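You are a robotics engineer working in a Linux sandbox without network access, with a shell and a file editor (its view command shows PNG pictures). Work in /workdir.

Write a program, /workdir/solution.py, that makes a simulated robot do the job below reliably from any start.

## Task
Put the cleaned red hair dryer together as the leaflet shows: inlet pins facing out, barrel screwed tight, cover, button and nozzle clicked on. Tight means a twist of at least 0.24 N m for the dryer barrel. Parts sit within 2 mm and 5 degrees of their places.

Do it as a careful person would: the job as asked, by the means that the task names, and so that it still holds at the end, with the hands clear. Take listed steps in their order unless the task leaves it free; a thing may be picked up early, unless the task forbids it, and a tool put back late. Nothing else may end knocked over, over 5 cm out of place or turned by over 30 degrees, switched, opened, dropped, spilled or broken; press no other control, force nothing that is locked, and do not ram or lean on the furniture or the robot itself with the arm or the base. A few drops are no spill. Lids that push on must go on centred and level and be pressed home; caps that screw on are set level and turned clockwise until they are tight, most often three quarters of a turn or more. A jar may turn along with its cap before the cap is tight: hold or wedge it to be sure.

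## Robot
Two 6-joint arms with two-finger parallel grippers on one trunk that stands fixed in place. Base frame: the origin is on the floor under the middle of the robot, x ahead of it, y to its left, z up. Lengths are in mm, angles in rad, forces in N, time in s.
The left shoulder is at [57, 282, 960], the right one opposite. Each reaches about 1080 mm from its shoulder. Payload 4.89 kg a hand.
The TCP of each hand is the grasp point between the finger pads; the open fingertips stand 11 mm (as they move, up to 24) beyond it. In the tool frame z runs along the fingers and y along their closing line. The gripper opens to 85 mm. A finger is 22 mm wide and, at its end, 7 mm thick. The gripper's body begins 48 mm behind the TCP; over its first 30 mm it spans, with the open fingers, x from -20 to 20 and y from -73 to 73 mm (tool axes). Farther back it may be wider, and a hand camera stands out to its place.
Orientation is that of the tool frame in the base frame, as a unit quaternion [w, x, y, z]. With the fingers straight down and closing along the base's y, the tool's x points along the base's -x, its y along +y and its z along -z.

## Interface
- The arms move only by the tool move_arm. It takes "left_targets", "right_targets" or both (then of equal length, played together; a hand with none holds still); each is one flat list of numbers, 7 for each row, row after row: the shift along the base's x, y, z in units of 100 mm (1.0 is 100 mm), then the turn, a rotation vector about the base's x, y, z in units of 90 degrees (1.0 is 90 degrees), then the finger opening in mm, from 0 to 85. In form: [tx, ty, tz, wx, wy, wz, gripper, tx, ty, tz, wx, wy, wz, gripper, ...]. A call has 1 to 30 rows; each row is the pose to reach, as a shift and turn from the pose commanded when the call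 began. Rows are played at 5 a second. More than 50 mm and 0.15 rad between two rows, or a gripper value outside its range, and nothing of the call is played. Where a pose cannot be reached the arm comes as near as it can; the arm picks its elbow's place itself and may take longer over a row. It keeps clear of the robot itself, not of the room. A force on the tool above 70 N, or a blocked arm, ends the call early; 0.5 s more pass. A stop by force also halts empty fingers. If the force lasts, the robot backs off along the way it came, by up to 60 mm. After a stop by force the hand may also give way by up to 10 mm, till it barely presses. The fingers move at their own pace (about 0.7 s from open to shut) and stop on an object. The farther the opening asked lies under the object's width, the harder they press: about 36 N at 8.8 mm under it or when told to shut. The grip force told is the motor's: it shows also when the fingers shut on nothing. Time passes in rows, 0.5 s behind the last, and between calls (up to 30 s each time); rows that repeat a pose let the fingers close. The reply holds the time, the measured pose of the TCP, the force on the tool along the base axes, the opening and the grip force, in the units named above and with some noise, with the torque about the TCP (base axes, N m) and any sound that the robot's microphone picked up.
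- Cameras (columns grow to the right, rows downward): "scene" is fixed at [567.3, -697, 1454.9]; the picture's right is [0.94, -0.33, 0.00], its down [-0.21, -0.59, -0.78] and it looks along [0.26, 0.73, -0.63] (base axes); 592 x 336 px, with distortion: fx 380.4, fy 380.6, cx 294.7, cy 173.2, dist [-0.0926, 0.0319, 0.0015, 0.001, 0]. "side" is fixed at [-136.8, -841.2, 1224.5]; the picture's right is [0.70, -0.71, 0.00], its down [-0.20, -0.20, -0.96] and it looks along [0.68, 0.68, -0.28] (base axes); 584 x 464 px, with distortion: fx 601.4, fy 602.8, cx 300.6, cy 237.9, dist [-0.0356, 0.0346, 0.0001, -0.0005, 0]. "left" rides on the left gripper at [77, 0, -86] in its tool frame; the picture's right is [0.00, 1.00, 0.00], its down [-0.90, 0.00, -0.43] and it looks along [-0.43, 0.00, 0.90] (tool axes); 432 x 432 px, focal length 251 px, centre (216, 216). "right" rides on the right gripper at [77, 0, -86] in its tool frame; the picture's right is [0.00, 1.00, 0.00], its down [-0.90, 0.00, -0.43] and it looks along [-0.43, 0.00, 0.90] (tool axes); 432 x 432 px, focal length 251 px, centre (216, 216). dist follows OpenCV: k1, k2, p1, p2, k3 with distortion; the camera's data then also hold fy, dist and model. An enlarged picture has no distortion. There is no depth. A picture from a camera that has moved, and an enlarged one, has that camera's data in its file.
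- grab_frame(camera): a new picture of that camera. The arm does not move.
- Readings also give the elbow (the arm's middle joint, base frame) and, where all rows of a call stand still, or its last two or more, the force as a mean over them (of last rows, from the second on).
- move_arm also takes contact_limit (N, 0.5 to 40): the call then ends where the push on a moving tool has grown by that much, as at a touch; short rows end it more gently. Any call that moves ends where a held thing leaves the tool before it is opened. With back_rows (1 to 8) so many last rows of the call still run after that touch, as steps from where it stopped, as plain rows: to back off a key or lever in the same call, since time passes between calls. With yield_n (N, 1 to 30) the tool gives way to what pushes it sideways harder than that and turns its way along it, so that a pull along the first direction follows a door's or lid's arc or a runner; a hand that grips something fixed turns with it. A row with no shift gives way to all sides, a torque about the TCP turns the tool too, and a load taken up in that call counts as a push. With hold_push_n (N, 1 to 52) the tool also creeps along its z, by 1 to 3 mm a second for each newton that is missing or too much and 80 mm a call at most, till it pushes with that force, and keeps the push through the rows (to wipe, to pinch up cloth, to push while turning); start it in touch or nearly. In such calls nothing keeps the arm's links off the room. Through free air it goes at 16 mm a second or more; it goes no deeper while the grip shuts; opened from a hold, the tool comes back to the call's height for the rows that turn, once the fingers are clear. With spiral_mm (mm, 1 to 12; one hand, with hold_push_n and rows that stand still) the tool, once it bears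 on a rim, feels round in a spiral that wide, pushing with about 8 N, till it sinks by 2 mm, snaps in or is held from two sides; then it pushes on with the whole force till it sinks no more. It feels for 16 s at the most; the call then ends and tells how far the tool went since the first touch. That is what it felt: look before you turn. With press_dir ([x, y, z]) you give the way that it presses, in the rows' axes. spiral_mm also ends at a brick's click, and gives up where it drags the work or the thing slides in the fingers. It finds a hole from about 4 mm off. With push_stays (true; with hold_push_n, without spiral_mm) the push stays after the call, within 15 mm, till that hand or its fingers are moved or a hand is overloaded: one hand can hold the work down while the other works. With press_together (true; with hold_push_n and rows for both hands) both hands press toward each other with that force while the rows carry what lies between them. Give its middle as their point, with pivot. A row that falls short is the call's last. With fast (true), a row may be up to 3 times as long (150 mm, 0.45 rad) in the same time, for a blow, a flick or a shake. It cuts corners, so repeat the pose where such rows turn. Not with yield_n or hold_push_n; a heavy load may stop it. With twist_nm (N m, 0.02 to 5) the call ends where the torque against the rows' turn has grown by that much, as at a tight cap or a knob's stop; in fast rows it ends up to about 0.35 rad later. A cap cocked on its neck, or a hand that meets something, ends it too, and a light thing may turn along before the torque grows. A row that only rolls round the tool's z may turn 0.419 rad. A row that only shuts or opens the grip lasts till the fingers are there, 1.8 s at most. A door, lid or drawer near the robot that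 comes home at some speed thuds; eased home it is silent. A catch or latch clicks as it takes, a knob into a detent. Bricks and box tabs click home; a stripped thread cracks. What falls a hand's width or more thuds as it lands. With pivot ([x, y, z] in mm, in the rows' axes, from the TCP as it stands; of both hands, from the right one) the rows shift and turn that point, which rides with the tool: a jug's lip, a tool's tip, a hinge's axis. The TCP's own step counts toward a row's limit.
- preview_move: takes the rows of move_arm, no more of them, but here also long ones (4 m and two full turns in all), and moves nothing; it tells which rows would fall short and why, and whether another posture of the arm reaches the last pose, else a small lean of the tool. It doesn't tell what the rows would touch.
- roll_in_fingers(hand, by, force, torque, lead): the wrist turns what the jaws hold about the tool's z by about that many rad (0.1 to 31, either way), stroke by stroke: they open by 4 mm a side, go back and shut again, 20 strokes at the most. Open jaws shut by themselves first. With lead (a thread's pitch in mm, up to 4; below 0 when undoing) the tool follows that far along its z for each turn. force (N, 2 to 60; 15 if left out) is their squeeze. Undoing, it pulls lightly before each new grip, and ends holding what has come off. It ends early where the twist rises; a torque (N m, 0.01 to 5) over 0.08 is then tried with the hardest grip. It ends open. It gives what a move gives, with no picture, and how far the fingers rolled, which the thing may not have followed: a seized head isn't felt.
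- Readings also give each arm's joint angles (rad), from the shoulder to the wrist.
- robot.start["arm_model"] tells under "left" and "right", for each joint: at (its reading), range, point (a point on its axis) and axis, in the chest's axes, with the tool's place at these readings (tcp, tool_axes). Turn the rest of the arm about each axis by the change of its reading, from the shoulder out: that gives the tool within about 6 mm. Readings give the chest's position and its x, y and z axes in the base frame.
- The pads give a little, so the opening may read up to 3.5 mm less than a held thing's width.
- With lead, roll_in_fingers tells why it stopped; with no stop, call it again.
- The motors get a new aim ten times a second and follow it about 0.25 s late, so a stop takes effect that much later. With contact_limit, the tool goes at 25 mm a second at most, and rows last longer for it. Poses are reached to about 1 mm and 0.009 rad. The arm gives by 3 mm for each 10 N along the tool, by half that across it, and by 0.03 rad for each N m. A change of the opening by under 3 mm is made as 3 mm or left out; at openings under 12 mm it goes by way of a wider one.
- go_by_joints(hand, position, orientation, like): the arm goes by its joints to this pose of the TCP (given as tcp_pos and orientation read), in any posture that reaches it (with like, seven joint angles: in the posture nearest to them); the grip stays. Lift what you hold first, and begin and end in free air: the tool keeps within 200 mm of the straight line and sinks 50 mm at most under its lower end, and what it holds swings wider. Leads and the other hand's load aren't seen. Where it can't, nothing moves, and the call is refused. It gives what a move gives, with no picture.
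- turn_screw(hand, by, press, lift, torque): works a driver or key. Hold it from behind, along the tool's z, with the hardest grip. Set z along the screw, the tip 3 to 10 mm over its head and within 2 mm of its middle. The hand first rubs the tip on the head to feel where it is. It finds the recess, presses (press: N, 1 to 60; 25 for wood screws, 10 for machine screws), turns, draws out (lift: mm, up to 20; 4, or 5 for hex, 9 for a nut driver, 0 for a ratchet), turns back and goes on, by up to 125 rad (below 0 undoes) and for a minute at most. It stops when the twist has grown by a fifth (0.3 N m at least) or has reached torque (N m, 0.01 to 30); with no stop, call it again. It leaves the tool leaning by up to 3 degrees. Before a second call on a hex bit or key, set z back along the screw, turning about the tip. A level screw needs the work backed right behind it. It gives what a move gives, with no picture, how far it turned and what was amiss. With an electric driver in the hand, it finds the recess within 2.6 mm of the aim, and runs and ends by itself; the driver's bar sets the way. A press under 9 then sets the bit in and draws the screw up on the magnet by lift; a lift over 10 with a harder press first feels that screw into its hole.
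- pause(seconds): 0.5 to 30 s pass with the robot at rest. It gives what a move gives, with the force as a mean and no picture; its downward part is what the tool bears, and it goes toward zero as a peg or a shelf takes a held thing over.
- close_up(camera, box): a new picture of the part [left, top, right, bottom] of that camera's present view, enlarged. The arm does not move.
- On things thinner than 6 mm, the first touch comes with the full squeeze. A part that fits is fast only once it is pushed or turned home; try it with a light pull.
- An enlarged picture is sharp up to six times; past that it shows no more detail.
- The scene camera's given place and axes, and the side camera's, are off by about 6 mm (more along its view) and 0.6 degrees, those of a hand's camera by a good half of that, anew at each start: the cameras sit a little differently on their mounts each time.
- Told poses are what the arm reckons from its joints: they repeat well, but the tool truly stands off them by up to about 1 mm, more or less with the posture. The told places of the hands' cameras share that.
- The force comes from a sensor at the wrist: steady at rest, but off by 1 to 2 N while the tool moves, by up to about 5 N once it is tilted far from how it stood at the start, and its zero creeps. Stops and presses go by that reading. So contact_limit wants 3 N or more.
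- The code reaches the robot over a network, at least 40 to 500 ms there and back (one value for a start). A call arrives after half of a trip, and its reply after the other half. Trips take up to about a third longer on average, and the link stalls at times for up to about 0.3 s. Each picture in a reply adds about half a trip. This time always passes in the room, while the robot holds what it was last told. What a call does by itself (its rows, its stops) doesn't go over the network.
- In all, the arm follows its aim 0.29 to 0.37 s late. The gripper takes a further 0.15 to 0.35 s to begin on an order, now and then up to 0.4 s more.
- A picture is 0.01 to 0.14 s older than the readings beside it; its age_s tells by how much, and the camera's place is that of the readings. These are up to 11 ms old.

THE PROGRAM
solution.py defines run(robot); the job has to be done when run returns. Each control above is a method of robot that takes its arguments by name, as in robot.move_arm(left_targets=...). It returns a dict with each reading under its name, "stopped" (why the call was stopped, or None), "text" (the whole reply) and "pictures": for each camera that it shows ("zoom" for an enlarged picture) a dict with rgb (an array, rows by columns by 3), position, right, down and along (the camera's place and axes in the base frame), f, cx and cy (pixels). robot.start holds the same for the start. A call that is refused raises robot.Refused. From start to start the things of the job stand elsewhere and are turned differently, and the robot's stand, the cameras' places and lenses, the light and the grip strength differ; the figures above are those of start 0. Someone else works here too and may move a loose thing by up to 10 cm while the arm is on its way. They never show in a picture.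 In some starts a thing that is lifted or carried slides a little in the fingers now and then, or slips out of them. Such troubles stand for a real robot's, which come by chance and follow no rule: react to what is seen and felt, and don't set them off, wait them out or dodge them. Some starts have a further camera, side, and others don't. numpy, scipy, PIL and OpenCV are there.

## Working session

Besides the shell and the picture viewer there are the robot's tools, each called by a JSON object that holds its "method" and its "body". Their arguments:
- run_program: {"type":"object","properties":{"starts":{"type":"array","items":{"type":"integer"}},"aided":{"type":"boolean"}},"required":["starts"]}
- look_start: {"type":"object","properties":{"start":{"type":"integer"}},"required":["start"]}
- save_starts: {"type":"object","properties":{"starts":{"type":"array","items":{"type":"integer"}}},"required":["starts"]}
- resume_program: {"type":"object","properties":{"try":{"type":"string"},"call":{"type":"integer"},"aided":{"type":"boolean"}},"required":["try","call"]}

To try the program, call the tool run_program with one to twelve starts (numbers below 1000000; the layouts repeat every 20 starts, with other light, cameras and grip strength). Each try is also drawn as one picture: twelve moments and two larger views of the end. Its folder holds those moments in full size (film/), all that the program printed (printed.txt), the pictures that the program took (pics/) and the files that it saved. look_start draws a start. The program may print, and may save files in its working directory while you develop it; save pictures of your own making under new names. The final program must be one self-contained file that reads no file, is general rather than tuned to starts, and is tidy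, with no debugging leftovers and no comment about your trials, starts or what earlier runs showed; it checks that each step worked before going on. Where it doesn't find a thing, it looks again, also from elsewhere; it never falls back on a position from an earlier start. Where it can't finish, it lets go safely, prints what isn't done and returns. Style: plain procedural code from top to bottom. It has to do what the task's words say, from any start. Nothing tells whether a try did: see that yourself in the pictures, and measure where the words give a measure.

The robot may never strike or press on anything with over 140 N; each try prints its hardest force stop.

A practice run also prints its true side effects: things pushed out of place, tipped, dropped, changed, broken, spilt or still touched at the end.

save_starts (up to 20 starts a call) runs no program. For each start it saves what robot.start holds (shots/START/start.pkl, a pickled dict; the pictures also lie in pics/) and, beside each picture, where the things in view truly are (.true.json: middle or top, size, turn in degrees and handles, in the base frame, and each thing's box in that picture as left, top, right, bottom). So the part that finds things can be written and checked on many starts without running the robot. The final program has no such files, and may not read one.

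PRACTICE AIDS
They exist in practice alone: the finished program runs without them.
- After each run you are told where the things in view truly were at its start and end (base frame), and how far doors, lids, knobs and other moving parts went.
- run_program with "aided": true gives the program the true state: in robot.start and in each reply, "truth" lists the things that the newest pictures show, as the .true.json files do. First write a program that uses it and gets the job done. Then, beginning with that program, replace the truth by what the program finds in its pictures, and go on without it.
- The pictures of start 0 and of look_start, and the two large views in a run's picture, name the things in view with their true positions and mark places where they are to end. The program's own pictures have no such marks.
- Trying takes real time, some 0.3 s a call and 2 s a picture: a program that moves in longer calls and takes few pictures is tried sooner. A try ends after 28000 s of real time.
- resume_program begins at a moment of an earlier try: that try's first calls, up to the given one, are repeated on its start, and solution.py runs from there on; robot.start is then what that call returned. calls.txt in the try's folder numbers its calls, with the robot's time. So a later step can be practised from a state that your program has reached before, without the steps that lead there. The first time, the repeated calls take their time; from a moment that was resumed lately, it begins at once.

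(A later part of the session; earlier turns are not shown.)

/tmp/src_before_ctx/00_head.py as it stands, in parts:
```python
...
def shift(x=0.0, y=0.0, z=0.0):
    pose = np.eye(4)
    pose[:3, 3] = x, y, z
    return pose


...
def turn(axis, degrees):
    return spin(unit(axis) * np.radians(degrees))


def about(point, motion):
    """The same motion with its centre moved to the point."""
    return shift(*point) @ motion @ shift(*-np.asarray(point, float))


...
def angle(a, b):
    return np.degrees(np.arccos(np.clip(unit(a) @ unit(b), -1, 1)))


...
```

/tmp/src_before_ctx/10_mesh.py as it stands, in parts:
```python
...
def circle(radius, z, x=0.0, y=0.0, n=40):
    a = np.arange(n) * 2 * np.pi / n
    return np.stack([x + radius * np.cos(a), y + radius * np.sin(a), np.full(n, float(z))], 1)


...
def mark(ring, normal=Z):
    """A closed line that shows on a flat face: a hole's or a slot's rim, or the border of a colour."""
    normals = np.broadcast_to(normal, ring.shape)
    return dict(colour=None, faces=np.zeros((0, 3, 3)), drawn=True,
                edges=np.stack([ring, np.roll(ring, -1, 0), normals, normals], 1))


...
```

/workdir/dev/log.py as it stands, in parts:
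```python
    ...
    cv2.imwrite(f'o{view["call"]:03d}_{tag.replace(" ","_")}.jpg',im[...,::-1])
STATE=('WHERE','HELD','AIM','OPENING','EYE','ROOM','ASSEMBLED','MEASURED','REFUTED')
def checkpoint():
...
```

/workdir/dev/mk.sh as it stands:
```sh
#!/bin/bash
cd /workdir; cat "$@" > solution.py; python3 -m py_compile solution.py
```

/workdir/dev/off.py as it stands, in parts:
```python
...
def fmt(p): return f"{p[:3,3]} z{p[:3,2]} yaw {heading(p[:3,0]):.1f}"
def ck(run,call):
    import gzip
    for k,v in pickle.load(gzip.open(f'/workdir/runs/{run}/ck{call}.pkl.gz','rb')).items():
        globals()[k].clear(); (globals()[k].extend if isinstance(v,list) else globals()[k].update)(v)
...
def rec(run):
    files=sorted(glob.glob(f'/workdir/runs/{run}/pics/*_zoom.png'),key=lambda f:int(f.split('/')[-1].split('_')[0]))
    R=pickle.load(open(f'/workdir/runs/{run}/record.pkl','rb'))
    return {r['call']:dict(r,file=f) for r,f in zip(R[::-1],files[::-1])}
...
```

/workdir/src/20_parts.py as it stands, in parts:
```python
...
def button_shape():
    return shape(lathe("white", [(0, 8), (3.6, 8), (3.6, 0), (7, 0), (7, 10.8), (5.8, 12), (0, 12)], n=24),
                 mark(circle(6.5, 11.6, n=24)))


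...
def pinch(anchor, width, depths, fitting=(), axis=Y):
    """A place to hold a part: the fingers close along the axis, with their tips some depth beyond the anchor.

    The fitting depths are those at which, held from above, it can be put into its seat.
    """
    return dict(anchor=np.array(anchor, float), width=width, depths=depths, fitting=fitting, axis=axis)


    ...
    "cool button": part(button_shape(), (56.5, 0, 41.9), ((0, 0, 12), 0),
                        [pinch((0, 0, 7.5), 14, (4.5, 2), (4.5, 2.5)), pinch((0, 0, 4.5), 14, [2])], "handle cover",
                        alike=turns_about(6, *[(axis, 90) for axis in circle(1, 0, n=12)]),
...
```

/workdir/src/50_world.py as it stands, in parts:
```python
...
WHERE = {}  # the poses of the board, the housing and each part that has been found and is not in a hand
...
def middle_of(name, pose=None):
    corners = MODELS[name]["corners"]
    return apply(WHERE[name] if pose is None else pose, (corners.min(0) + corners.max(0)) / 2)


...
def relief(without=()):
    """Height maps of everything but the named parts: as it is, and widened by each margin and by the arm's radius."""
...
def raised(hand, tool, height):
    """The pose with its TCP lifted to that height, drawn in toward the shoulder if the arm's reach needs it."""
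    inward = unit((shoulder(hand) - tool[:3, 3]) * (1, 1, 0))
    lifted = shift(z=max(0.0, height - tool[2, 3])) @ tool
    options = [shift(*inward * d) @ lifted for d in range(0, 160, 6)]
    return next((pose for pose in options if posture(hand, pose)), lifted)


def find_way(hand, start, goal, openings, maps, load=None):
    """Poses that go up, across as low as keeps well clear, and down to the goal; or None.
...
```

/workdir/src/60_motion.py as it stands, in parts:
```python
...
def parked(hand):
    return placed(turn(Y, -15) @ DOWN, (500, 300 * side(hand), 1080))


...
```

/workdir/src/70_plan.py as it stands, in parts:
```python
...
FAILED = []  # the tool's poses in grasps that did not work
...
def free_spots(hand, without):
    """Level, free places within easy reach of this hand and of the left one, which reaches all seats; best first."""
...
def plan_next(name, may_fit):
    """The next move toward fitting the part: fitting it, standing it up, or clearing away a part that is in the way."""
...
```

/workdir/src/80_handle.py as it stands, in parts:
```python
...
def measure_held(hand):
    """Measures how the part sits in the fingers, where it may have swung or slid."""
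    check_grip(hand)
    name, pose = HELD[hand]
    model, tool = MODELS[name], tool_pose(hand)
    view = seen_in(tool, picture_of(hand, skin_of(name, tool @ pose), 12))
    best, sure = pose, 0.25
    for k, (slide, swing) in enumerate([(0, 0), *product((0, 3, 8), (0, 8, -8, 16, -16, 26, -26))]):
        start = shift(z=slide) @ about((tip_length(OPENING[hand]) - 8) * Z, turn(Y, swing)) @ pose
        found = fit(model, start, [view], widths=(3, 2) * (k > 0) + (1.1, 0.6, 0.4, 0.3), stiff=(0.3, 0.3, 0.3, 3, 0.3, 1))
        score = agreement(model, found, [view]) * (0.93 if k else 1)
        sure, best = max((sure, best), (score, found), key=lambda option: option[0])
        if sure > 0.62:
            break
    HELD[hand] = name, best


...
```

```bash
cd /workdir && cat > dev/ed.py <<'EOF'
def sub(f,a,b):
    s=open(f).read(); assert s.count(a)==1,(f,a,s.count(a))
    open(f,'w').write(s.replace(a,b))
EOF
python3 - <<'EOF'
exec(open('dev/ed.py').read())
sub('src/20_parts.py','mark(circle(6.5, 11.6, n=24))','mark(circle(6.9, 11, n=24))')
sub('src/20_parts.py','''pinch((0, 0, 4.5), 14, [2])], "handle cover",''','''pinch((0, 0, 4.5), 14, [2]),
                         pinch((0, 0, 6), 12, [3], axis=Z)], "handle cover",''')
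sub('src/80_handle.py','stiff=(0.3, 0.3, 0.3, 3, 0.3, 1))','stiff=(0.3, 0.3, 0.3, 3, 1.5, 1))')
sub('dev/log.py',"'MEASURED','REFUTED')","'MEASURED','REFUTED','FAILED')")
EOF
cat > /tmp/t3.py <<'EOF'
exec(open('/workdir/dev/off.py').read())
run='024_start227'; R=rec(run); name='cool button'
def tell(name,fit=False):
    t=time.time(); p=plan_next(name,fit)
    if p is None: return print('none')
    T=WHERE[p['name']]@p['approach']
    way=find_way(p['hand'],parked(p['hand']),T@shift(z=-40),(85,p['opening']),relief())
    back=find_way(p['hand'],raised(p['hand'],T,T[2,3]+22),parked(p['hand']),(p['grasp']['width'],)*2,relief([name]))
    print(p['name'],p['hand'],fmt(T),'rest',p['rest'] is not None and round(angle(p['rest'][:3,2],Z)),'w',p['grasp']['width'],round(p['cost'],1),round(time.time()-t,1),way and [len(w) for w in way],back and [len(w) for w in back])
    return T
ck(run,149); WHERE[name]=R[159]['WHERE'][name]; tell(name)
WHERE[name]=about(middle_of(name),turn(Z,270))@WHERE[name]; tell(name)
ck(run,355); FAILED.append(tell('fan wheel',True)); FAILED.append(tell('fan wheel',True)); tell('fan wheel',True)
ck('024_start239',401); tell('heat sleeve',True); print(free_spots('left',[]))
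ck('024_start221',131); tell('heat switch',True)
EOF
python3 /tmp/t3.py
```

```text
cool button right [ 801.98 -359.12  766.05] z[-0.17 -0.49 -0.86] yaw -105.4 rest 20 w 14 8.3 2.6 [0, 15, 6] [5, 15, 0]
cool button right [ 798.93 -368.64  768.06] z[-0.06 -0.13 -0.99] yaw 73.7 rest 91 w 12 17.2 1.7 [0, 18, 4] [4, 18, 0]
fan wheel left [890.24 419.24 778.46] z[ 0.13  0.09 -0.99] yaw -142.0 rest 0 w 15 0.3 3.6 [0, 17, 3] [4, 17, 0]
fan wheel left [891.14 418.43 778.46] z[ 0.08  0.13 -0.99] yaw -122.1 rest 0 w 15 0.3 3.0 [0, 17, 3] [4, 17, 0]
fan wheel left [895.58 419.05 778.41] z[-0.14  0.1  -0.99] yaw 137.7 rest 0 w 15 0.4 2.9 [0, 18, 3] [4, 17, 0]
heat sleeve left [852.92 472.21 802.12] z[ 0.16  0.06 -0.98] yaw -160.1 rest 0 w 43.6 0.2 1.8 [0, 17, 0] [2, 17, 0]
[array([887.  , 229.  , 750.87]), array([835.  , 269.  , 750.87]), array([775.  , 281.  , 750.87]), array([895.  , 289.  , 750.87]), array([811.  , 329.  , 750.87])]
heat switch right [ 857.29 -306.06  783.03] z[ 0.02  0.   -1.  ] yaw 151.2 rest False w 28 1.1 1.7 [0, 15, 6] [5, 15, 0]
```

```bash
cd /workdir && dev/mk.sh src/*.py dev/log.py
```

```text
(no output)
```

{"method": "run_program", "body": {"starts": [244,248,249,252,254,256,257,258]}}

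```text
start 244: the program ran to its end; ended at 1914 s after 1043 calls; force stops 0; side effects: none; picture: runs/025_start244/film.png
truly, at the start (base frame, mm): lint filter middle [692.0, 190.0, 747.0], turned -1.0 degrees; hair guard middle [785.0, 382.0, 757.0], turned 28.0 degrees; fan wheel middle [966.0, 381.0, 761.0], turned 69.0 degrees; dryer motor middle [820.0, 214.0, 770.0], turned -2.0 degrees; heater coil middle [924.0, 234.0, 785.0], turned -74.0 degrees; heat sleeve middle [939.0, 153.0, 787.0], turned -163.0 degrees; front grille middle [937.0, -64.0, 762.0], turned -52.0 degrees; heat switch middle [784.0, -101.0, 770.0], turned -179.0 degrees; fan switch middle [854.0, -322.0, 758.0], turned -3.0 degrees; cord inlet middle [933.0, -248.0, 765.0], turned -14.0 degrees; dryer barrel middle [913.0, 30.0, 803.0], turned -90.0 degrees; dryer nozzle middle [819.0, -164.0, 785.0], turned -170.0 degrees; handle cover middle [662.0, -92.0, 749.0], turned 81.0 degrees; cool button middle [774.0, -314.0, 747.0], turned -146.0 degrees; dryer housing middle [790.0, 61.0, 781.0], turned -90.0 degrees
truly, at the end (base frame, mm): lint filter middle [790.0, 125.0, 763.0], turned 1.0 degrees; hair guard middle [785.0, 382.0, 757.0], turned 28.0 degrees; fan wheel middle [966.0, 381.0, 761.0], turned 70.0 degrees; dryer motor middle [684.0, 197.0, 759.0], turned -18.0 degrees; heater coil middle [924.0, 234.0, 785.0], turned -74.0 degrees; heat sleeve middle [939.0, 153.0, 787.0], turned -163.0 degrees; front grille middle [937.0, -64.0, 762.0], turned -52.0 degrees; heat switch middle [790.0, 45.0, 782.0], turned -89.0 degrees; fan switch middle [790.0, 13.0, 782.0], turned 90.0 degrees; cord inlet middle [790.0, -22.0, 777.0], turned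 -90.0 degrees; dryer barrel middle [913.0, 30.0, 803.0], turned -90.0 degrees; dryer nozzle middle [683.0, -66.0, 773.0], turned -160.0 degrees; handle cover middle [790.0, 23.0, 792.0], turned -89.0 degrees; cool button middle [790.0, 68.0, 800.0], turned -124.0 degrees
the hair guard is not where it was
the hair guard is not where it was
the hair guard is not to be seen
the hair guard is not to be seen
the hair guard is not to be seen
the hair guard is not to be seen
the hair guard is not where it was
the fingers did not close on the hair guard
Not done: hair guard, fan wheel, dryer motor, heater coil, heat sleeve, dryer barrel, front grille, dryer nozz

start 248: the program ran to its end; ended at 1059 s after 530 calls; force stops 0; side effects: none; picture: runs/025_start248/film.png
truly, at the start (base frame, mm): lint filter middle [700.0, 162.0, 747.0], turned 11.0 degrees; hair guard middle [772.0, 456.0, 757.0], turned 153.0 degrees; fan wheel middle [899.0, 457.0, 762.0], turned 80.0 degrees; dryer motor middle [945.0, 300.0, 770.0], turned -168.0 degrees; heater coil middle [864.0, 237.0, 785.0], turned -161.0 degrees; heat sleeve middle [885.0, 161.0, 787.0], turned 160.0 degrees; front grille middle [929.0, -37.0, 762.0], turned 106.0 degrees; heat switch middle [914.0, -271.0, 758.0], turned -23.0 degrees; fan switch middle [857.0, -102.0, 770.0], turned 32.0 degrees; cord inlet middle [833.0, -165.0, 765.0], turned 136.0 degrees; dryer barrel middle [913.0, 80.0, 803.0], turned -90.0 degrees; dryer nozzle middle [689.0, -139.0, 773.0], turned -95.0 degrees; handle cover middle [842.0, -262.0, 757.0], turned -68.0 degrees; cool button middle [926.0, -132.0, 758.0], turned -156.0 degrees; dryer housing middle [790.0, 111.0, 781.0], turned -90.0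 degrees; dryer board middle [845.0, 125.0, 759.0], turned -90.0 degrees
truly, at the end (base frame, mm): lint filter middle [790.0, 175.0, 763.0], turned 14.0 degrees; hair guard middle [790.0, 175.0, 776.0], turned 144.0 degrees; fan wheel middle [790.0, 175.0, 792.0], turned 67.0 degrees; dryer motor middle [789.0, 175.0, 822.0], turned -176.0 degrees; heater coil middle [789.0, 175.0, 845.0], turned -150.0 degrees; heat sleeve middle [789.0, 175.0, 847.0], turned -170.0 degrees; front grille middle [789.0, 175.0, 906.0], turned 124.0 degrees; heat switch middle [790.0, 95.0, 782.0], turned 90.0 degrees; fan switch middle [791.0, 63.0, 782.0], turned 91.0 degrees; cord inlet middle [791.0, 28.0, 777.0], turned -90.0 degrees; dryer barrel middle [789.0, 175.0, 851.0], turned 103.0 degrees; dryer nozzle middle [790.0, 175.0, 923.0], turned -90.0 degrees; handle cover middle [790.0, 73.0, 792.0], turned -90.0 degrees; cool button middle [790.0, 118.0, 800.0], turned -149.0 degrees
the heat switch is no longer under the fingers
the right arm was stopped: stopped in row 4 (right hand): the held thing left the tool; the commanded pose is
The hair dryer is put together.

start 249: the program ran to its end; ended at 1485 s after 672 calls; force stops 0; side effects: none; picture: runs/025_start249/film.png
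truly, at the start (base frame, mm): lint filter middle [790.0, 195.0, 759.0], turned -90.0 degrees; hair guard middle [798.0, 364.0, 757.0], turned 94.0 degrees; fan wheel middle [961.0, 405.0, 750.0], turned -119.0 degrees; dryer motor middle [905.0, 230.0, 770.0], turned -90.0 degrees; heater coil middle [953.0, 101.0, 785.0], turned -1.0 degrees; heat sleeve middle [880.0, 65.0, 787.0], turned 153.0 degrees; front grille middle [905.0, -112.0, 762.0], turned -90.0 degrees; heat switch middle [1007.0, -250.0, 758.0], turned 65.0 degrees; fan switch middle [951.0, -244.0, 770.0], turned -76.0 degrees; cord inlet middle [774.0, -310.0, 765.0], turned -55.0 degrees; dryer barrel middle [913.0, -20.0, 803.0], turned -90.0 degrees; dryer nozzle middle [864.0, -372.0, 773.0], turned 2.0 degrees; handle cover middle [664.0, -185.0, 749.0], turned 157.0 degrees; cool button middle [720.0, -273.0, 746.0], turned 33.0 degrees; dryer housing middle [790.0, 11.0, 781.0], turned -90.0 degrees
truly, at the end (base frame, mm): lint filter middle [791.0, 74.0, 763.0], turned -90.0 degrees; hair guard middle [791.0, 74.0, 776.0], turned 87.0 degrees; fan wheel middle [790.0, 75.0, 792.0], turned -156.0 degrees; dryer motor middle [791.0, 74.0, 822.0], turned -88.0 degrees; heater coil middle [790.0, 74.0, 845.0], turned -3.0 degrees; heat sleeve middle [791.0, 74.0, 847.0], turned 168.0 degrees; front grille middle [791.0, 74.0, 906.0], turned -90.0 degrees; heat switch middle [790.0, -6.0, 782.0], turned 90.0 degrees; fan switch middle [791.0, -38.0, 782.0], turned 90.0 degrees; cord inlet middle [791.0, -72.0, 777.0], turned -90.0 degrees; dryer barrel middle [791.0, 74.0, 851.0], turned 133.0 degrees; dryer nozzle middle [791.0, 74.0, 923.0], turned 89.0 degrees; handle cover middle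 [790.0, -28.0, 792.0], turned -90.0 degrees; cool button middle [791.0, 17.0, 800.0], turned 63.0 degrees
the fingers have no way to take the cool button
the fingers have no way to take the cool button
the fingers have no way to take the cool button
the left arm fell short of its goal
The hair dryer is put together.

start 252: the program ran to its end; ended at 1394 s after 568 calls; force stops 0; side effects: none; picture: runs/025_start252/film.png
truly, at the start (base frame, mm): lint filter middle [742.0, 296.0, 759.0], turned -24.0 degrees; hair guard middle [767.0, 400.0, 757.0], turned -178.0 degrees; fan wheel middle [875.0, 436.0, 762.0], turned -157.0 degrees; dryer motor middle [932.0, 296.0, 770.0], turned -20.0 degrees; heater coil middle [830.0, 311.0, 785.0], turned -144.0 degrees; heat sleeve middle [685.0, 95.0, 775.0], turned -158.0 degrees; front grille middle [906.0, -33.0, 762.0], turned -164.0 degrees; heat switch middle [670.0, -121.0, 758.0], turned -149.0 degrees; fan switch middle [976.0, -252.0, 758.0], turned -82.0 degrees; cord inlet middle [694.0, -239.0, 753.0], turned 82.0 degrees; dryer barrel middle [882.0, 64.0, 784.0], turned -121.0 degrees; dryer nozzle middle [1002.0, -185.0, 773.0], turned -163.0 degrees; handle cover middle [810.0, -269.0, 757.0], turned -82.0 degrees; cool button middle [864.0, -192.0, 758.0], turned 156.0 degrees; dryer housing middle [790.0, 111.0, 781.0], turned -90.0 degrees; yellow t-shirt middle [853.0, -435.0, 775.0], its own corners (two of the hem, then the upper outer ends) [[773.0, -429.0, 742.0], [852.0, -410.0, 741.0], [870.0, -534.0, 741.0], [793.0, -362.0, 743.0]], the middle of its top edge [946.0, -487.0, 742.0], 18% lying open
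truly, at the end (base frame, mm): lint filter middle [790.0, 175.0, 763.0], turned -26.0 degrees; hair guard middle [791.0, 175.0, 776.0], turned 169.0 degrees; fan wheel middle [790.0, 175.0, 792.0], turned -167.0 degrees; dryer motor middle [790.0, 175.0, 822.0], turned -18.0 degrees; heater coil middle [789.0, 175.0, 845.0], turned -150.0 degrees; heat sleeve middle [790.0, 175.0, 847.0], turned -153.0 degrees; front grille middle [790.0, 175.0, 906.0], turned -143.0 degrees; heat switch middle [791.0, 95.0, 782.0], turned 90.0 degrees; fan switch middle [791.0, 63.0, 782.0], turned -90.0 degrees; cord inlet middle [791.0, 28.0, 777.0], turned -90.0 degrees; dryer barrel middle [790.0, 175.0, 851.0], turned 120.0 degrees; dryer nozzle middle [790.0, 175.0, 923.0], turned 91.0 degrees; handle cover middle [790.0, 73.0, 792.0], turned -90.0 degrees; cool button middle [790.0, 118.0, 800.0], turned 165.0 degrees
the right arm was stopped: stopped in row 5 (right hand): the held thing left the tool; the commanded pose is
something is in the way of the dryer barrel
something is in the way of the dryer barrel
something is in the way of the dryer barrel
The hair dryer is put together.

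start 254: the program ran to its end; ended at 988 s after 476 calls; force stops 0; side effects: none; picture: runs/025_start254/film.png
truly, at the start (base frame, mm): lint filter middle [740.0, 308.0, 759.0], turned 35.0 degrees; hair guard middle [784.0, 528.0, 745.0], turned -23.0 degrees; fan wheel middle [934.0, 509.0, 750.0], turned 36.0 degrees; dryer motor middle [928.0, 383.0, 770.0], turned 31.0 degrees; heater coil middle [894.0, 280.0, 785.0], turned 113.0 degrees; heat sleeve middle [927.0, 162.0, 787.0], turned -17.0 degrees; front grille middle [905.0, -12.0, 762.0], turned -90.0 degrees; heat switch middle [872.0, -257.0, 758.0], turned 154.0 degrees; fan switch middle [685.0, -91.0, 758.0], turned 75.0 degrees; cord inlet middle [761.0, -249.0, 753.0], turned 43.0 degrees; dryer barrel middle [688.0, 91.0, 777.0], turned 45.0 degrees; dryer nozzle middle [977.0, -219.0, 779.0], turned 103.0 degrees; handle cover middle [792.0, -43.0, 761.0], turned -162.0 degrees; cool button middle [828.0, -194.0, 758.0], turned -178.0 degrees; dryer housing middle [790.0, 111.0, 781.0], turned -90.0 degrees; dryer board middle [845.0, 125.0, 759.0], turned -90.0 degrees
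truly, at the end (base frame, mm): lint filter middle [791.0, 175.0, 763.0], turned 35.0 degrees; hair guard middle [790.0, 175.0, 776.0], turned -43.0 degrees; fan wheel middle [791.0, 175.0, 792.0], turned 17.0 degrees; dryer motor middle [790.0, 175.0, 822.0], turned 21.0 degrees; heater coil middle [791.0, 175.0, 845.0], turned 105.0 degrees; heat sleeve middle [791.0, 175.0, 847.0], turned -23.0 degrees; front grille middle [791.0, 175.0, 906.0], turned -65.0 degrees; heat switch middle [791.0, 95.0, 782.0], turned -90.0 degrees; fan switch middle [791.0, 63.0, 782.0], turned 90.0 degrees; cord inlet middle [791.0, 28.0, 777.0], turned -91.0 degrees; dryer barrel middle [791.0, 175.0, 851.0], turned -37.0 degrees; dryer nozzle middle [791.0, 175.0, 923.0], turned 90.0 degrees; handle cover middle [791.0, 73.0, 792.0], turned -90.0 degrees; cool button middle [791.0, 118.0, 800.0], turned -176.0 degrees
The hair dryer is put together.

start 256: the program ran to its end; ended at 1504 s after 644 calls; force stops 0; side effects: td body tipped; picture: runs/025_start256/film.png
truly, at the start (base frame, mm): lint filter middle [741.0, 289.0, 759.0], turned -105.0 degrees; hair guard middle [807.0, 492.0, 753.0], turned -3.0 degrees; fan wheel middle [878.0, 415.0, 762.0], turned -84.0 degrees; dryer motor middle [905.0, 330.0, 770.0], turned -90.0 degrees; heater coil middle [949.0, 174.0, 785.0], turned 9.0 degrees; heat sleeve middle [878.0, 164.0, 787.0], turned -113.0 degrees; front grille middle [905.0, -12.0, 762.0], turned -90.0 degrees; heat switch middle [983.0, -147.0, 758.0], turned -78.0 degrees; fan switch middle [826.0, -83.0, 770.0], turned 73.0 degrees; cord inlet middle [819.0, -175.0, 765.0], turned 148.0 degrees; dryer barrel middle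 [913.0, 80.0, 803.0], turned -90.0 degrees; dryer nozzle middle [833.0, -264.0, 773.0], turned 23.0 degrees; handle cover middle [690.0, -87.0, 749.0], turned -70.0 degrees; cool button middle [882.0, -157.0, 758.0], turned -12.0 degrees; dryer housing middle [790.0, 111.0, 781.0], turned -90.0 degrees; dryer board middle [845.0, 125.0, 759.0], turned -90.0 degrees
truly, at the end (base frame, mm): lint filter middle [809.0, 159.0, 787.0], turned -106.0 degrees; hair guard middle [807.0, 493.0, 753.0], turned -3.0 degrees; fan wheel middle [683.0, 244.0, 750.0], turned -132.0 degrees; dryer motor middle [905.0, 330.0, 770.0], turned -90.0 degrees; heater coil middle [948.0, 174.0, 785.0], turned 9.0 degrees; heat sleeve middle [775.0, 324.0, 787.0], turned -88.0 degrees; front grille middle [904.0, -12.0, 762.0], turned -90.0 degrees; heat switch middle [791.0, 78.0, 793.0], turned -93.0 degrees; fan switch middle [789.0, 47.0, 790.0], turned 87.0 degrees; cord inlet middle [792.0, 13.0, 783.0], turned -93.0 degrees; dryer barrel middle [912.0, 80.0, 803.0], turned -90.0 degrees; dryer nozzle middle [833.0, -264.0, 773.0], turned 23.0 degrees; handle cover middle [783.0, 57.0, 797.0], turned -93.0 degrees; cool button middle [779.0, 101.0, 807.0], turned 24.0 degrees
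the left arm was stopped: stopped in row 2 (left hand): the held thing left the tool; the commanded pose is no
the hair guard is not where it was
the left arm was stopped: stopped in row 5 (left hand): the held thing left the tool; the commanded pose is no
Not done: hair guard, fan wheel, dryer motor, heater coil, heat sleeve, dryer barrel, front grille, dryer nozz

start 257: the program ran to its end; ended at 868 s after 585 calls; force stops 0; side effects: none; picture: runs/025_start257/film.png
truly, at the start (base frame, mm): lint filter middle [797.0, 282.0, 759.0], turned 178.0 degrees; hair guard middle [817.0, 385.0, 757.0], turned 59.0 degrees; fan wheel middle [979.0, 369.0, 757.0], turned -26.0 degrees; dryer motor middle [891.0, 278.0, 770.0], turned -79.0 degrees; heater coil middle [913.0, 195.0, 785.0], turned -90.0 degrees; heat sleeve middle [902.0, 114.0, 787.0], turned -155.0 degrees; front grille middle [917.0, -62.0, 762.0], turned -87.0 degrees; heat switch middle [875.0, -139.0, 770.0], turned 31.0 degrees; fan switch middle [689.0, -131.0, 758.0], turned 59.0 degrees; cord inlet middle [945.0, -209.0, 765.0], turned -57.0 degrees; dryer barrel middle [913.0, 30.0, 803.0], turned -90.0 degrees; dryer nozzle middle [953.0, -305.0, 773.0], turned 49.0 degrees; handle cover middle [819.0, -118.0, 761.0], turned 82.0 degrees; cool button middle [744.0, -288.0, 746.0], turned -86.0 degrees
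truly, at the end (base frame, mm): lint filter middle [797.0, 282.0, 759.0], turned 178.0 degrees; hair guard middle [817.0, 385.0, 757.0], turned 59.0 degrees; fan wheel middle [979.0, 369.0, 757.0], turned -26.0 degrees; dryer motor middle [891.0, 278.0, 770.0], turned -79.0 degrees; heater coil middle [913.0, 195.0, 785.0], turned -90.0 degrees; heat sleeve middle [902.0, 114.0, 787.0], turned -155.0 degrees; front grille middle [917.0, -62.0, 762.0], turned -87.0 degrees; heat switch middle [790.0, 44.0, 782.0], turned 90.0 degrees; fan switch middle [790.0, 13.0, 782.0], turned 90.0 degrees; cord inlet middle [789.0, -22.0, 777.0], turned -90.0 degrees; dryer barrel middle [913.0, 30.0, 803.0], turned -90.0 degrees; dryer nozzle middle [953.0, -305.0, 773.0], turned 49.0 degrees; handle cover middle [790.0, 23.0, 792.0], turned -90.0 degrees; cool button middle [744.0, -288.0, 746.0], turned -86.0 degrees
the fingers have no way to take the cool button
the fingers have no way to take the cool button
the fingers have no way to take the cool button
the fingers have no way to take the cool button
the fingers have no way to take the cool button
the fingers have no way to take the cool button
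the fingers have no way to take the cool button
the fingers have no way to take the cool button
the fingers have no way to take the cool button
the fingers have no way to take the cool button
the fingers have no way to take the cool button
the fingers have no way to take the cool button
Not done: cool button, lint filter, hair guard, fan wheel, dryer motor, heater coil, heat sleeve, dryer barrel

start 258: the program ran to its end; ended at 1359 s after 699 calls; force stops 0; side effects: none; picture: runs/025_start258/film.png
truly, at the start (base frame, mm): lint filter middle [698.0, 188.0, 747.0], turned 102.0 degrees; hair guard middle [805.0, 480.0, 756.0], turned -7.0 degrees; fan wheel middle [961.0, 475.0, 761.0], turned 67.0 degrees; dryer motor middle [944.0, 309.0, 770.0], turned 171.0 degrees; heater coil middle [874.0, 232.0, 785.0], turned -81.0 degrees; heat sleeve middle [913.0, 172.0, 787.0], turned -90.0 degrees; front grille middle [817.0, -38.0, 762.0], turned -78.0 degrees; heat switch middle [978.0, -105.0, 758.0], turned -92.0 degrees; fan switch middle [695.0, -67.0, 758.0], turned -119.0 degrees; cord inlet middle [829.0, -148.0, 765.0], turned 143.0 degrees; dryer barrel middle [890.0, 69.0, 784.0], turned 98.0 degrees; dryer nozzle middle [913.0, -103.0, 785.0], turned -90.0 degrees; handle cover middle [892.0, -256.0, 755.0], turned 151.0 degrees; cool button middle [641.0, -206.0, 746.0], turned 37.0 degrees; dryer housing middle [790.0, 111.0, 781.0], turned -90.0 degrees; dryer board middle [845.0, 125.0, 759.0], turned -90.0 degrees
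truly, at the end (base frame, mm): lint filter middle [791.0, 174.0, 763.0], turned 100.0 degrees; hair guard middle [790.0, 174.0, 776.0], turned -118.0 degrees; fan wheel middle [790.0, 174.0, 792.0], turned 23.0 degrees; dryer motor middle [790.0, 174.0, 822.0], turned 171.0 degrees; heater coil middle [790.0, 174.0, 845.0], turned -75.0 degrees; heat sleeve middle [790.0, 174.0, 847.0], turned -84.0 degrees; front grille middle [790.0, 174.0, 906.0], turned -51.0 degrees; heat switch middle [790.0, 94.0, 782.0], turned -90.0 degrees; fan switch middle [790.0, 62.0, 782.0], turned -90.0 degrees; cord inlet middle [791.0, 27.0, 777.0], turned -90.0 degrees; dryer barrel middle [790.0, 174.0, 851.0], turned -74.0 degrees; dryer nozzle middle [790.0, 174.0, 923.0], turned -90.0 degrees; handle cover middle [790.0, 72.0, 792.0], turned -89.0 degrees; cool button middle [790.0, 117.0, 800.0], turned 26.0 degrees
the heat switch is no longer under the fingers
the cool button is no longer under the fingers
the left arm was stopped: stopped in row 4 (left hand): the held thing left the tool; the commanded pose is no
the hair guard has slipped out of the fingers
The hair dryer is put together.
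```

```bash
cd /workdir; grep -n "== lint filter" runs/025_start256/log.txt | head -1; awk '/== lint filter/{f=1} f' runs/025_start256/log.txt | head -120 | cut -c1-185
```

```text
101:223   472 == lint filter
223   472 == lint filter
228   481  pose lint filter [741.7 289.3 751.8] z[ 0. -0.  1.] y3.8 0.81
228   481  take lint filter left w 15 open 29 tool [741.7 289.3 782.9] z[-0.  0. -1.] y-176.2 rest None cost 0.0
231   491   take sees [741.5 289.4 751.7] z[-0. -0.  1.] y3.8 0.78
233   495   feel 4.0 short -0.4  F [-0.5  0.4  0.9]
238   505  held [ 0.6  0.  30. ] z[-0. -0. -1.] y-179.7 moved [ 0.5  0.  -0.6] 0.2 sure 0.66 w 14.1
239   505  measure_base sees [789.7 175.7 751.3] z[-0. -0.  1.] y-89.7 0.63
241   510  feel 4.0 short 33.3 [ 0.43  0.46 41.74] F [ 0.5  0.2 -0.9]
242   510  held [ 2.6  0.2 27.7] z[-0.01 -0.01 -1.  ] y-179.9 moved [ 2.   0.2 -2.3] 0.9 sure 0.41 w 14.1
243   514  feel 12 short 5.7 [ 0.22 -1.14 14.11] F [-0.3  1.   9.3]
244   515  feel 30 short -2.6 [ 0.22 -1.2  14.01] F [-0.8  0.5  4.6]
249   523   feel 4.0 short 11.8  F [0.9 0.3 1.2]
252   529   feel 4.0 short 5.1  F [0.3 1.5 3.6]
253   531     ! move_arm stopped in row 2 (left hand): the held thing left the tool; the commanded pose is now the measured one heard None
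the left arm was stopped: stopped in row 2 (left hand): the held thing left the tool; the commanded pose is now the measured one
253   531 empty left False 8.0
255   535 survey 1
286   554 == lint filter
291   573  pose lint filter [790.2 175.3 755.5] z[ 0. -0.  1.] y-0.1 0.58
296   587   feel 4.0 short 5.2  F [0.4 0.1 1.3]
299   593   feel 4.0 short 5.4  F [ 0.1 -0.4  3.2]
300   594  touch 25 excess 0.32
300   594 == hair guard
302   598    ! move_arm  heard thud
305   603  pose dryer barrel [912.5  81.1 751.6] z[-0.  0.  1.] y-1.1 0.57
310   619  pose hair guard [905.1 -11.6 754.9] z[0.19 0.16 0.97] y7.3 0.29
313   639  pose hair guard [903.1 -10.1 755.2] z[0.2  0.19 0.96] y12.6 0.29
the hair guard is not where it was
313   639 empty right False 85.1
315   653 survey 1
347   678 search hair guard [802.3 491.9 746.2] z[0.07 0.37 0.93] y-6.4 0.49
347   678 == hair guard
353   700  pose front grille [809.7 490.2 744. ] z[0.06 0.21 0.98] y5.2 0.53
358   713  pose hair guard [807.7 491.7 745.1] z[-0.05  0.24  0.97] y5.6 0.64
362   738  pose heat sleeve [878.1 164.9 751.3] z[0. 0. 1.] y-4.5 0.69
362   738  take heat sleeve left w 43.6 open 57.6 tool [878.1 164.9 813.6] z[-0. -0. -1.] y165.5 rest 0 cost 0.0
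365   746   take sees [878.  164.8 751.1] z[ 0. -0.  1.] y-4.2 0.65
367   750   feel 4.0 short -0.1  F [-0.3 -0.1  0.5]
369   754  stand down
370   754   held [-0.2 -0.2 61.8] z[-0.    0.01 -1.  ] y170.5 moved [ 0.5 -0.2 -0.5] 0.2 sure 0.66 w 43.1
373   762   held [-0.1 -0.3 61.8] z[-0.    0.01 -1.  ] y170.7 moved [ 0.  -0.1 -0. ] 0.0 sure 0.62 w 43.1
374   765   feel 4.0 short 4.4 [-148.81  -13.67    0.5 ] F [ 0.4 -0.1  1.7]
376   769 == hair guard
381   779  pose hair guard [807.  491.6 746.7] z[0.01 0.27 0.96] y19.9 0.67
385   804  pose fan wheel [877.9 415.7 750.6] z[ 0. -0.  1.] y18.4 0.64
385   804  take fan wheel left w 15 open 29 tool [877.9 415.7 787.7] z[-0.  0. -1.] y-171.6 rest 0 cost 0.0
388   811   take sees [877.9 415.7 750.6] z[0. 0. 1.] y18.4 0.73
390   816   feel 4.0 short -0.4  F [-0.2  0.4  0.7]
392   819  stand down
393   819   held [ 0.4 -0.1 36.1] z[-0.01  0.01 -1.  ] y171.0 moved [ 0.1 -0.1 -0.4] 1.0 sure 0.55 w 14.8
396   830   held [ 0.4 -0.2 36. ] z[-0.01  0.01 -1.  ] y170.8 moved [ 0.  -0.1 -0.1] 0.3 sure 0.57 w 14.8
397   833   feel 4.0 short 4.5 [ -69.92 -106.51  -11.35] F [0.4 0.1 1.4]
399   837 == hair guard
404   850  pose hair guard [807.  491.1 745.8] z[0.05 0.3  0.95] y9.5 0.65
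408   869  pose fan wheel [682.9 245.  738.8] z[0. 0. 1.] y0.9 0.64
408   869  take fan wheel left w 15 open 29 tool [682.9 245.  775.9] z[-0. -0. -1.] y-179.1 rest 0 cost 0.0
411   878   take sees [682.8 245.  738.8] z[0. 0. 1.] y0.9 0.72
413   882   feel 4.0 short -0.5  F [ 0.2 -0.2  0.5]
415   886  stand down
416   886   held [ 0.4 -0.3 36.5] z[-0.01  0.02 -1.  ] y-179.0 moved [ 0.1 -0.3 -0.1] 1.2 sure 0.57 w 14.8
419   895   held [ 0.1 -0.4 36.8] z[ 0.    0.03 -1.  ] y-179.5 moved [-0.3 -0.1  0.3] 0.6 sure 0.58 w 14.8
420   898   feel 4.0 short 3.9 [ -69.91 -106.19  -11.96] F [-0.2 -0.5  1. ]
422   902 == hair guard
427   914  pose hair guard [806.8 491.7 746.4] z[-0.01  0.25  0.97] y7.8 0.71
431   935  pose fan wheel [683.3 245.2 738.3] z[0. 0. 1.] y0.1 0.68
431   935  take fan wheel left w 15 open 29 tool [683.3 245.2 775.4] z[-0. -0. -1.] y-179.9 rest 0 cost 0.0
434   944   take sees [683.2 245.1 738.3] z[0. 0. 1.] y0.1 0.72
436   948   feel 4.0 short -0.4  F [-0.4  0.1  0.8]
438   952  stand down
439   952   held [ 0.1 -0.4 36.1] z[-0.01  0.02 -1.  ] y-178.7 moved [ 0.1 -0.4 -0.5] 1.5 sure 0.56 w 14.8
442   961   held [ 0.2 -0.2 36.1] z[-0.01  0.02 -1.  ] y-179.2 moved [ 0.   0.2 -0.1] 0.4 sure 0.57 w 14.8
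443   964   feel 4.0 short 3.8 [ -70.1  -105.82  -12.03] F [-0.3  0.3  0.9]
445   968 == hair guard
450   980  pose hair guard [807.7 490.4 747.4] z[-0.04  0.34  0.94] y7.4 0.61
455  1010  pose fan wheel [683.3 244.8 738. ] z[ 0. -0.  1.] y-0.3 0.7
455  1010  take fan wheel left w 15 open 29 tool [683.3 244.8 775.1] z[-0.  0. -1.] y179.7 rest 0 cost 0.0
458  1020   take sees [683.2 245.  738.1] z[0. 0. 1.] y-0.4 0.72
460  1024   feel 4.0 short -0.2  F [0.1 0.7 0.7]
462  1028  stand down
463  1028   held [ 0.5 -0.2 35.8] z[-0.    0.02 -1.  ] y-178.9 moved [ 0.  -0.2 -1. ] 1.1 sure 0.57 w 14.4
466  1037   held [ 0.1 -0.2 36. ] z[ 0.01  0.02 -1.  ] y-179.7 moved [-0.4 -0.   0.2] 0.8 sure 0.59 w 14.4
467  1040   feel 4.0 short 3.7 [ -69.97 -106.19  -12.15] F [ 0.1 -0.3  1.1]
469  1044 == hair guard
474  1056  pose hair guard [807.2 492.  746.5] z[-0.    0.25  0.97] y7.9 0.71
479  1085  pose fan wheel [682.8 244.6 738.2] z[ 0. -0.  1.] y-1.2 0.7
479  1085  take fan wheel left w 15 open 29 tool [682.8 244.6 775.3] z[-0.  0. -1.] y178.8 rest 0 cost 0.0
482  1096   take sees [683.  244.8 738.6] z[0. 0. 1.] y-1.2 0.72
484  1100   feel 4.0 short -0.0  F [ 0.1 -0.6  0.8]
486  1103  stand down
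487  1103   held [ 0.2 -0.4 36.9] z[-0.01  0.03 -1.  ] y-178.9 moved [-0.  -0.4 -0.1] 1.5 sure 0.56 w 14.8
490  1112   held [-0.  -0.4 37.1] z[ 0.    0.02 -1.  ] y-179.6 moved [-0.2  0.1  0.2] 0.6 sure 0.57 w 14.8
491  1116   feel 4.0 short 3.1 [ -70.04 -106.45  -12.74] F [-0.2  0.   1. ]
493  1120 == hair guard
498  1131  pose hair guard [807.1 492.  746.5] z[0.   0.26 0.97] y8.4 0.73
502  1153  pose fan wheel [683.1 244.6 738.7] z[0. 0. 1.] y-0.7 0.66
502  1153  take fan wheel left w 15 open 29 tool [683.1 244.6 775.7] z[-0. -0. -1.] y179.3 rest 0 cost 0.0
505  1162   take sees [683.  244.8 738.4] z[0. 0. 1.] y-0.7 0.72
507  1166   feel 4.0 short 0.1  F [-0.4  0.1  0.9]
509  1170  stand down
510  1170   held [ 0.2 -0.3 36.8] z[ 0.    0.02 -1.  ] y-179.1 moved [ 0.1 -0.3 -0.5] 1.3 sure 0.55 w 14.8
511  1172     ! move_arm stopped in row 5 (left hand): the held thing left the tool; the commanded pose is now the measured one heard None
the left arm was stopped: stopped in row 5 (left hand): the held thing left the tool; the commanded pose is now the measured one
511  1172 empty left True 6.1
513  1175 survey 8
544  1196 search fan wheel [682.  241.5 740.4] z[ 0.01 -0.    1.  ] y28.2 0.64
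544  1196 == hair guard
549  1215  pose hair guard [807.3 491.3 746.3] z[0.   0.31 0.95] y3.8 0.63
553  1239  pose fan wheel [683.4 240.9 738.9] z[ 0. -0.  1.] y27.8 0.63
553  1239  take fan wheel left w 15 open 29 tool [683.4 240.9 776. ] z[-0.  0. -1.] y177.8 rest 0 cost 0.0
556  1249   take sees [683.1 240.9 738.6] z[0. 0. 1.] y27.7 0.71
558  1253   feel 4.0 short 0.3  F [0.5 0.  0.5]
560  1256  stand down
561  1256   held [ 0.8  0.1 36.5] z[-0.02  0.   -1.  ] y150.2 moved [ 0.5  0.1 -0.9] 1.2 sure 0.57 w 14.8
564  1265   held [ 0.8  0.1 36.4] z[-0.02  0.   -1.  ] y149.9 moved [-0. -0. -0.] 0.1 sure 0.59 w 14.8
565  1269   feel 4.0 short 4.2 [ -69.54 -105.77  -11.6 ] F [-0.1  0.3  0.8]
567  1272 == hair guard
572  1284  pose hair guard [806.9 491.8 746.5] z[0.02 0.28 0.96] y-0.1 0.67
577  1314  pose fan wheel [683.7 244.6 739.1] z[ 0. -0.  1.] y20.8 0.66
577  1314  take fan wheel left w 15 open 29 tool [683.7 244.6 776.1] z[-0.  0. -1.] y-179.2 rest 0 cost 0.0
580  1327   take sees [683.6 244.6 738.9] z[ 0. -0.  1.] y20.6 0.72
```

View /workdir/runs/025_start256/film.png

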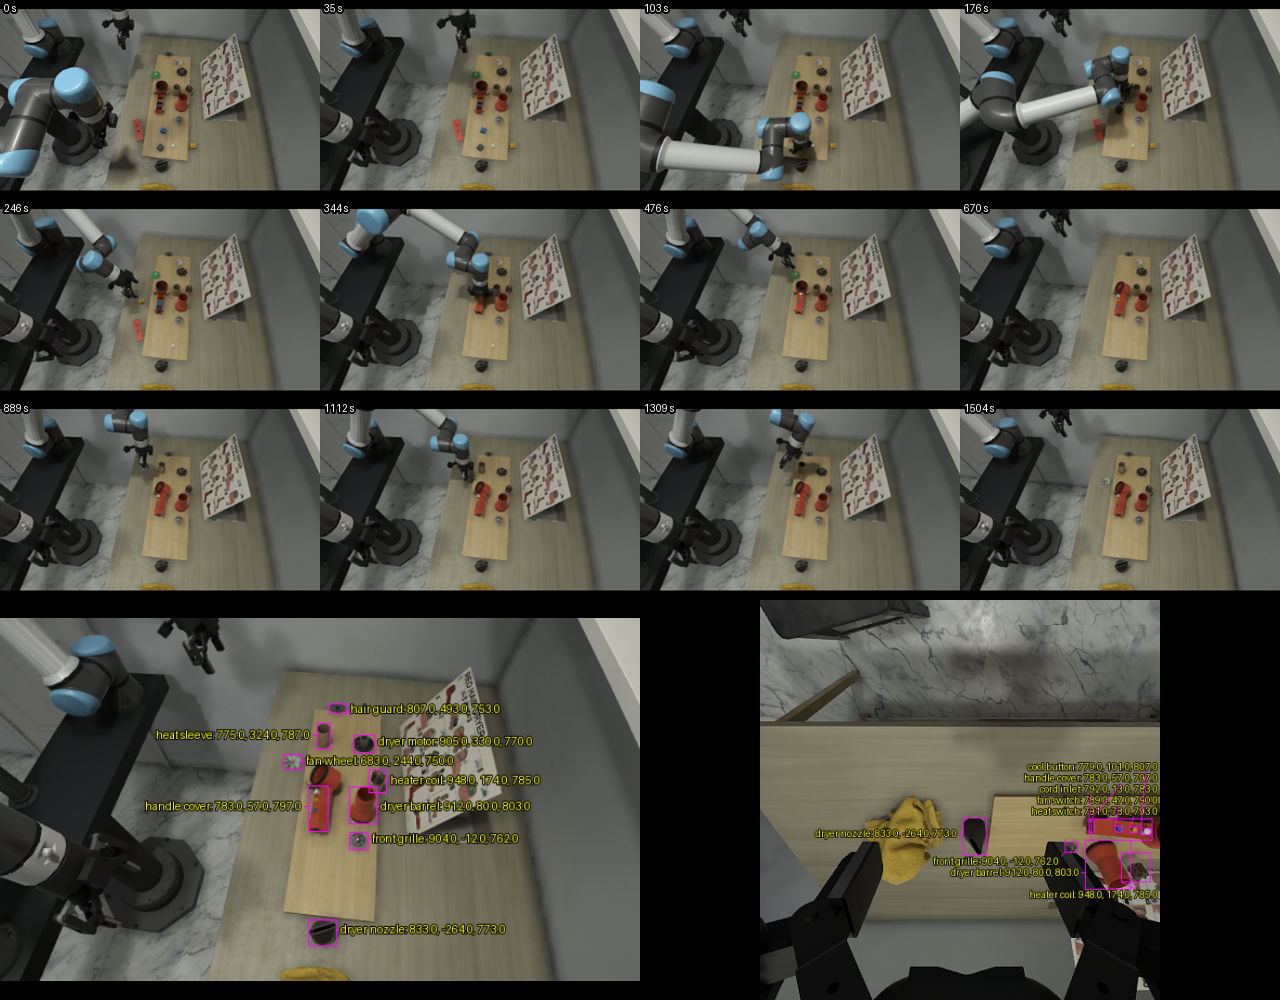

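```bash
cd /workdir && grep "search" runs/025_start256/log.txt | cut -c1-150 | head -20; echo; grep -n "search\|hair guard\|front grille" runs/025_start244/log.txt | cut -c1-170 | head -70
```

```text
 17    19  search housing [787.6 176.  748.6] z[0.06 0.03 1.  ] y-90.7 0.51
 52    53 search dryer barrel [913.8  80.6 750.6] z[0. 0. 1.] y-4.1 0.49
 52    53 search handle cover [690.5 -86.3 750.9] z[-0.01 -0.   -1.  ] y-69.8 0.3
 52    53 search lint filter [741.7 289.5 752.4] z[0. 0. 1.] y2.2 0.63
 52    53 search fan switch [826.9 -82.5 751.3] z[-0.01  0.01  1.  ] y73.2 0.5
 52    53 search heat switch [ 984.8 -146.4  738.5] z[-0.    0.01  1.  ] y102.2 0.56
 52    53 search dryer nozzle [ 833.7 -264.   739.9] z[-0.01  0.    1.  ] y23.0 0.72
 52    53 search dryer motor [905.7 330.5 751.3] z[ 0. -0.  1.] y1.9 0.56
 52    53 search heater coil [950.1 174.6 750.8] z[-0.  0.  1.] y8.1 0.48
 52    53 search heat sleeve [878.9 164.8 750.8] z[-0. -0.  1.] y5.5 0.68
 52    53 search front grille [807.8 488.9 745.8] z[-0.06  0.35  0.94] y8.4 0.62
 52    53 search hair guard [907.7 -11.8 753.1] z[0.18 0.02 0.98] y1.2 0.38
 52    53 search fan wheel [878.7 415.4 751.1] z[-0.    0.01  1.  ] y18.9 0.56
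 52    53 search cord inlet [ 819.3 -174.9  752.1] z[0.01 0.02 1.  ] y147.1 0.69
 52    53 search cool button [ 882.6 -156.7  751.5] z[-0.    0.01  1.  ] y-4.5 0.57
347   678 search hair guard [802.3 491.9 746.2] z[0.07 0.37 0.93] y-6.4 0.49
544  1196 search fan wheel [682.  241.5 740.4] z[ 0.01 -0.    1.  ] y28.2 0.64

3: 17    19  search housing [789.6 125.7 751. ] z[ 0. -0.  1.] y-89.9 0.47
7: 52    55 search dryer barrel [913.8  29.3 750.2] z[0.01 0.   1.  ] y-0.3 0.49
8: 52    55 search handle cover [662.3 -92.5 741.6] z[-0.03  0.02  1.  ] y80.7 0.61
9: 52    55 search lint filter [693.1 190.6 739.4] z[-0.01 -0.02  1.  ] y-1.2 0.72
10: 52    55 search fan switch [ 852.8 -322.5  740.8] z[-0.01  0.    1.  ] y-2.8 0.55
11: 52    55 search heat switch [ 784.5 -101.5  750.7] z[-0.  0.  1.] y0.2 0.6
12: 52    55 search dryer nozzle [ 818.9 -164.7  752.3] z[-0.01 -0.    1.  ] y9.5 0.67
13: 52    55 search dryer motor [820.7 214.1 752.6] z[-0.  0.  1.] y-1.1 0.63
14: 52    55 search heater coil [924.8 233.9 751.6] z[0. 0. 1.] y45.7 0.53
15: 52    55 search heat sleeve [940.4 152.6 751.1] z[0. 0. 1.] y0.7 0.65
16: 52    55 search front grille [782.8 380.3 753.6] z[-0.16 -0.    0.99] y-4.7 0.57
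17: 52    55 search hair guard [941.9 -66.2 749.7] z[0.24 0.03 0.97] y3.2 0.29
18: 52    55 search fan wheel [962.8 381.8 751.5] z[0.41 0.   0.91] y18.5 0.52
19: 52    55 search cord inlet [ 932.2 -248.7  752.3] z[-0.03 -0.01  1.  ] y-13.5 0.74
20: 52    55 search cool button [ 773.5 -315.1  740.2] z[-0.04 -0.06  1.  ] y1.2 0.47
148:305   705 == hair guard
149:310   720  pose hair guard [940.3 -65.1 752.4] z[ 0.31 -0.02  0.95] y-9.6 0.27
150:313   736  pose hair guard [938.2 -64.2 753.9] z[ 0.31 -0.01  0.95] y-13.8 0.26
151:the hair guard is not where it was
154:347   778 search hair guard [929.5 -64.7 765. ] z[-0.16  0.2  -0.97] y-68.2 0.21
156:379   816 search hair guard [929.4 -62.2 764.4] z[-0.2   0.22 -0.96] y-65.0 0.2
158:411   853 search hair guard [677.5  60.8 751.5] z[-0.29  0.2   0.94] y-20.5 0.27
159:411   853 == hair guard
161:420   885  pose hair guard [675.6  58.1 739.3] z[0. 0. 1.] y10.4 0.44
162:423   904  pose hair guard [675.8  58.7 740.2] z[ 0. -0.  1.] y-0.9 0.46
171:442   961 == hair guard
172:447   974  pose hair guard [709.8  43.1 767.1] z[-0.56 -0.   -0.83] y39.6 0.27
173:450   997  pose hair guard [709.8  42.7 767.1] z[-0.56 -0.01 -0.83] y55.9 0.16
174:the hair guard is not where it was
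177:483  1038 search hair guard [929.9 -62.5 763.3] z[-0.13  0.2  -0.97] y-84.2 0.21
179:515  1074 search hair guard [930.1 -64.7 764.5] z[-0.19  0.16 -0.97] y-55.0 0.22
181:547  1110 search hair guard [929.7 -66.8 764.8] z[-0.29  0.11 -0.95] y-45.6 0.21
182:547  1110 == hair guard
183:the hair guard is not to be seen
185:579  1146 search hair guard [929.7 -64.9 764.7] z[-0.19  0.16 -0.97] y-58.2 0.22
187:611  1183 search hair guard [930.3 -64.5 763.6] z[-0.26  0.14 -0.96] y-58.4 0.22
189:643  1222 search hair guard [930.3 -66.8 764.5] z[-0.26  0.12 -0.96] y-41.8 0.21
190:643  1222 == hair guard
191:the hair guard is not to be seen
193:675  1259 search hair guard [929.4 -64.8 763.3] z[-0.2   0.16 -0.97] y-69.7 0.2
195:707  1295 search hair guard [929.4 -66.5 765.3] z[-0.26  0.12 -0.96] y-40.3 0.21
197:739  1330 search hair guard [928.9 -65.4 764.7] z[-0.1   0.21 -0.97] y-78.7 0.21
198:739  1330 == hair guard
199:the hair guard is not to be seen
201:771  1366 search hair guard [930.8 -62.6 762.1] z[-0.14  0.22 -0.97] y-79.7 0.21
203:803  1401 search hair guard [930.3 -62.8 764.1] z[-0.15  0.22 -0.96] y-66.3 0.2
205:835  1439 search hair guard [929.7 -65.  763.5] z[-0.2   0.18 -0.96] y-69.1 0.21
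206:835  1439 == hair guard
207:the hair guard is not to be seen
209:867  1473 search hair guard [930.6 -65.  763.5] z[-0.18  0.16 -0.97] y-55.1 0.22
210:867  1473 == hair guard
212:877  1512  pose hair guard [935.  -63.3 760.4] z[-0.24 -0.08 -0.97] y-54.3 0.28
213:879  1523  pose hair guard [937.9 -65.  755.2] z[0.27 0.04 0.96] y-16.6 0.28
214:the hair guard is not where it was
217:913  1568 search hair guard [783.4 383.1 763. ] z[-0.2  -0.25 -0.95] y53.9 0.3
218:913  1568 == hair guard
219:918  1592  pose front grille [781.7 382.  753.4] z[0. 0. 1.] y-7.1 0.39
220:921  1605  pose front grille [782.7 382.2 751. ] z[ 0. -0.  1.] y2.7 0.42
221:925  1614  pose hair guard [785.6 381.9 755.5] z[ 0.  0. -1.] y-64.9 0.79
222:925  1614  take hair guard left w 60.6 open 74.6 tool [785.6 381.8 772. ] z[ 0.  0. -1.] y-174.9 rest 180 cost 17.5
225:the fingers did not close on the hair guard
228:965  1669 search hair guard [783.  380.1 758.9] z[-0.2  -0.2  -0.96] y48.1 0.24
229:965  1669 == hair guard
230:971  1702  pose hair guard [785.6 381.7 752.4] z[0. 0. 1.] y3.6 0.84
239:989  1752 == hair guard
240:995  1772  pose hair guard [785.7 382.1 752.3] z[0. 0. 1.] y-5.6 0.83
249:1014  1825 == hair guard
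250:1020  1848  pose hair guard [785.5 382.1 752.4] z[0. 0. 1.] y-6.8 0.78
260:Not done: hair guard, fan wheel, dryer motor, heater coil, heat sleeve, dryer barrel, front grille, dryer nozzle
```

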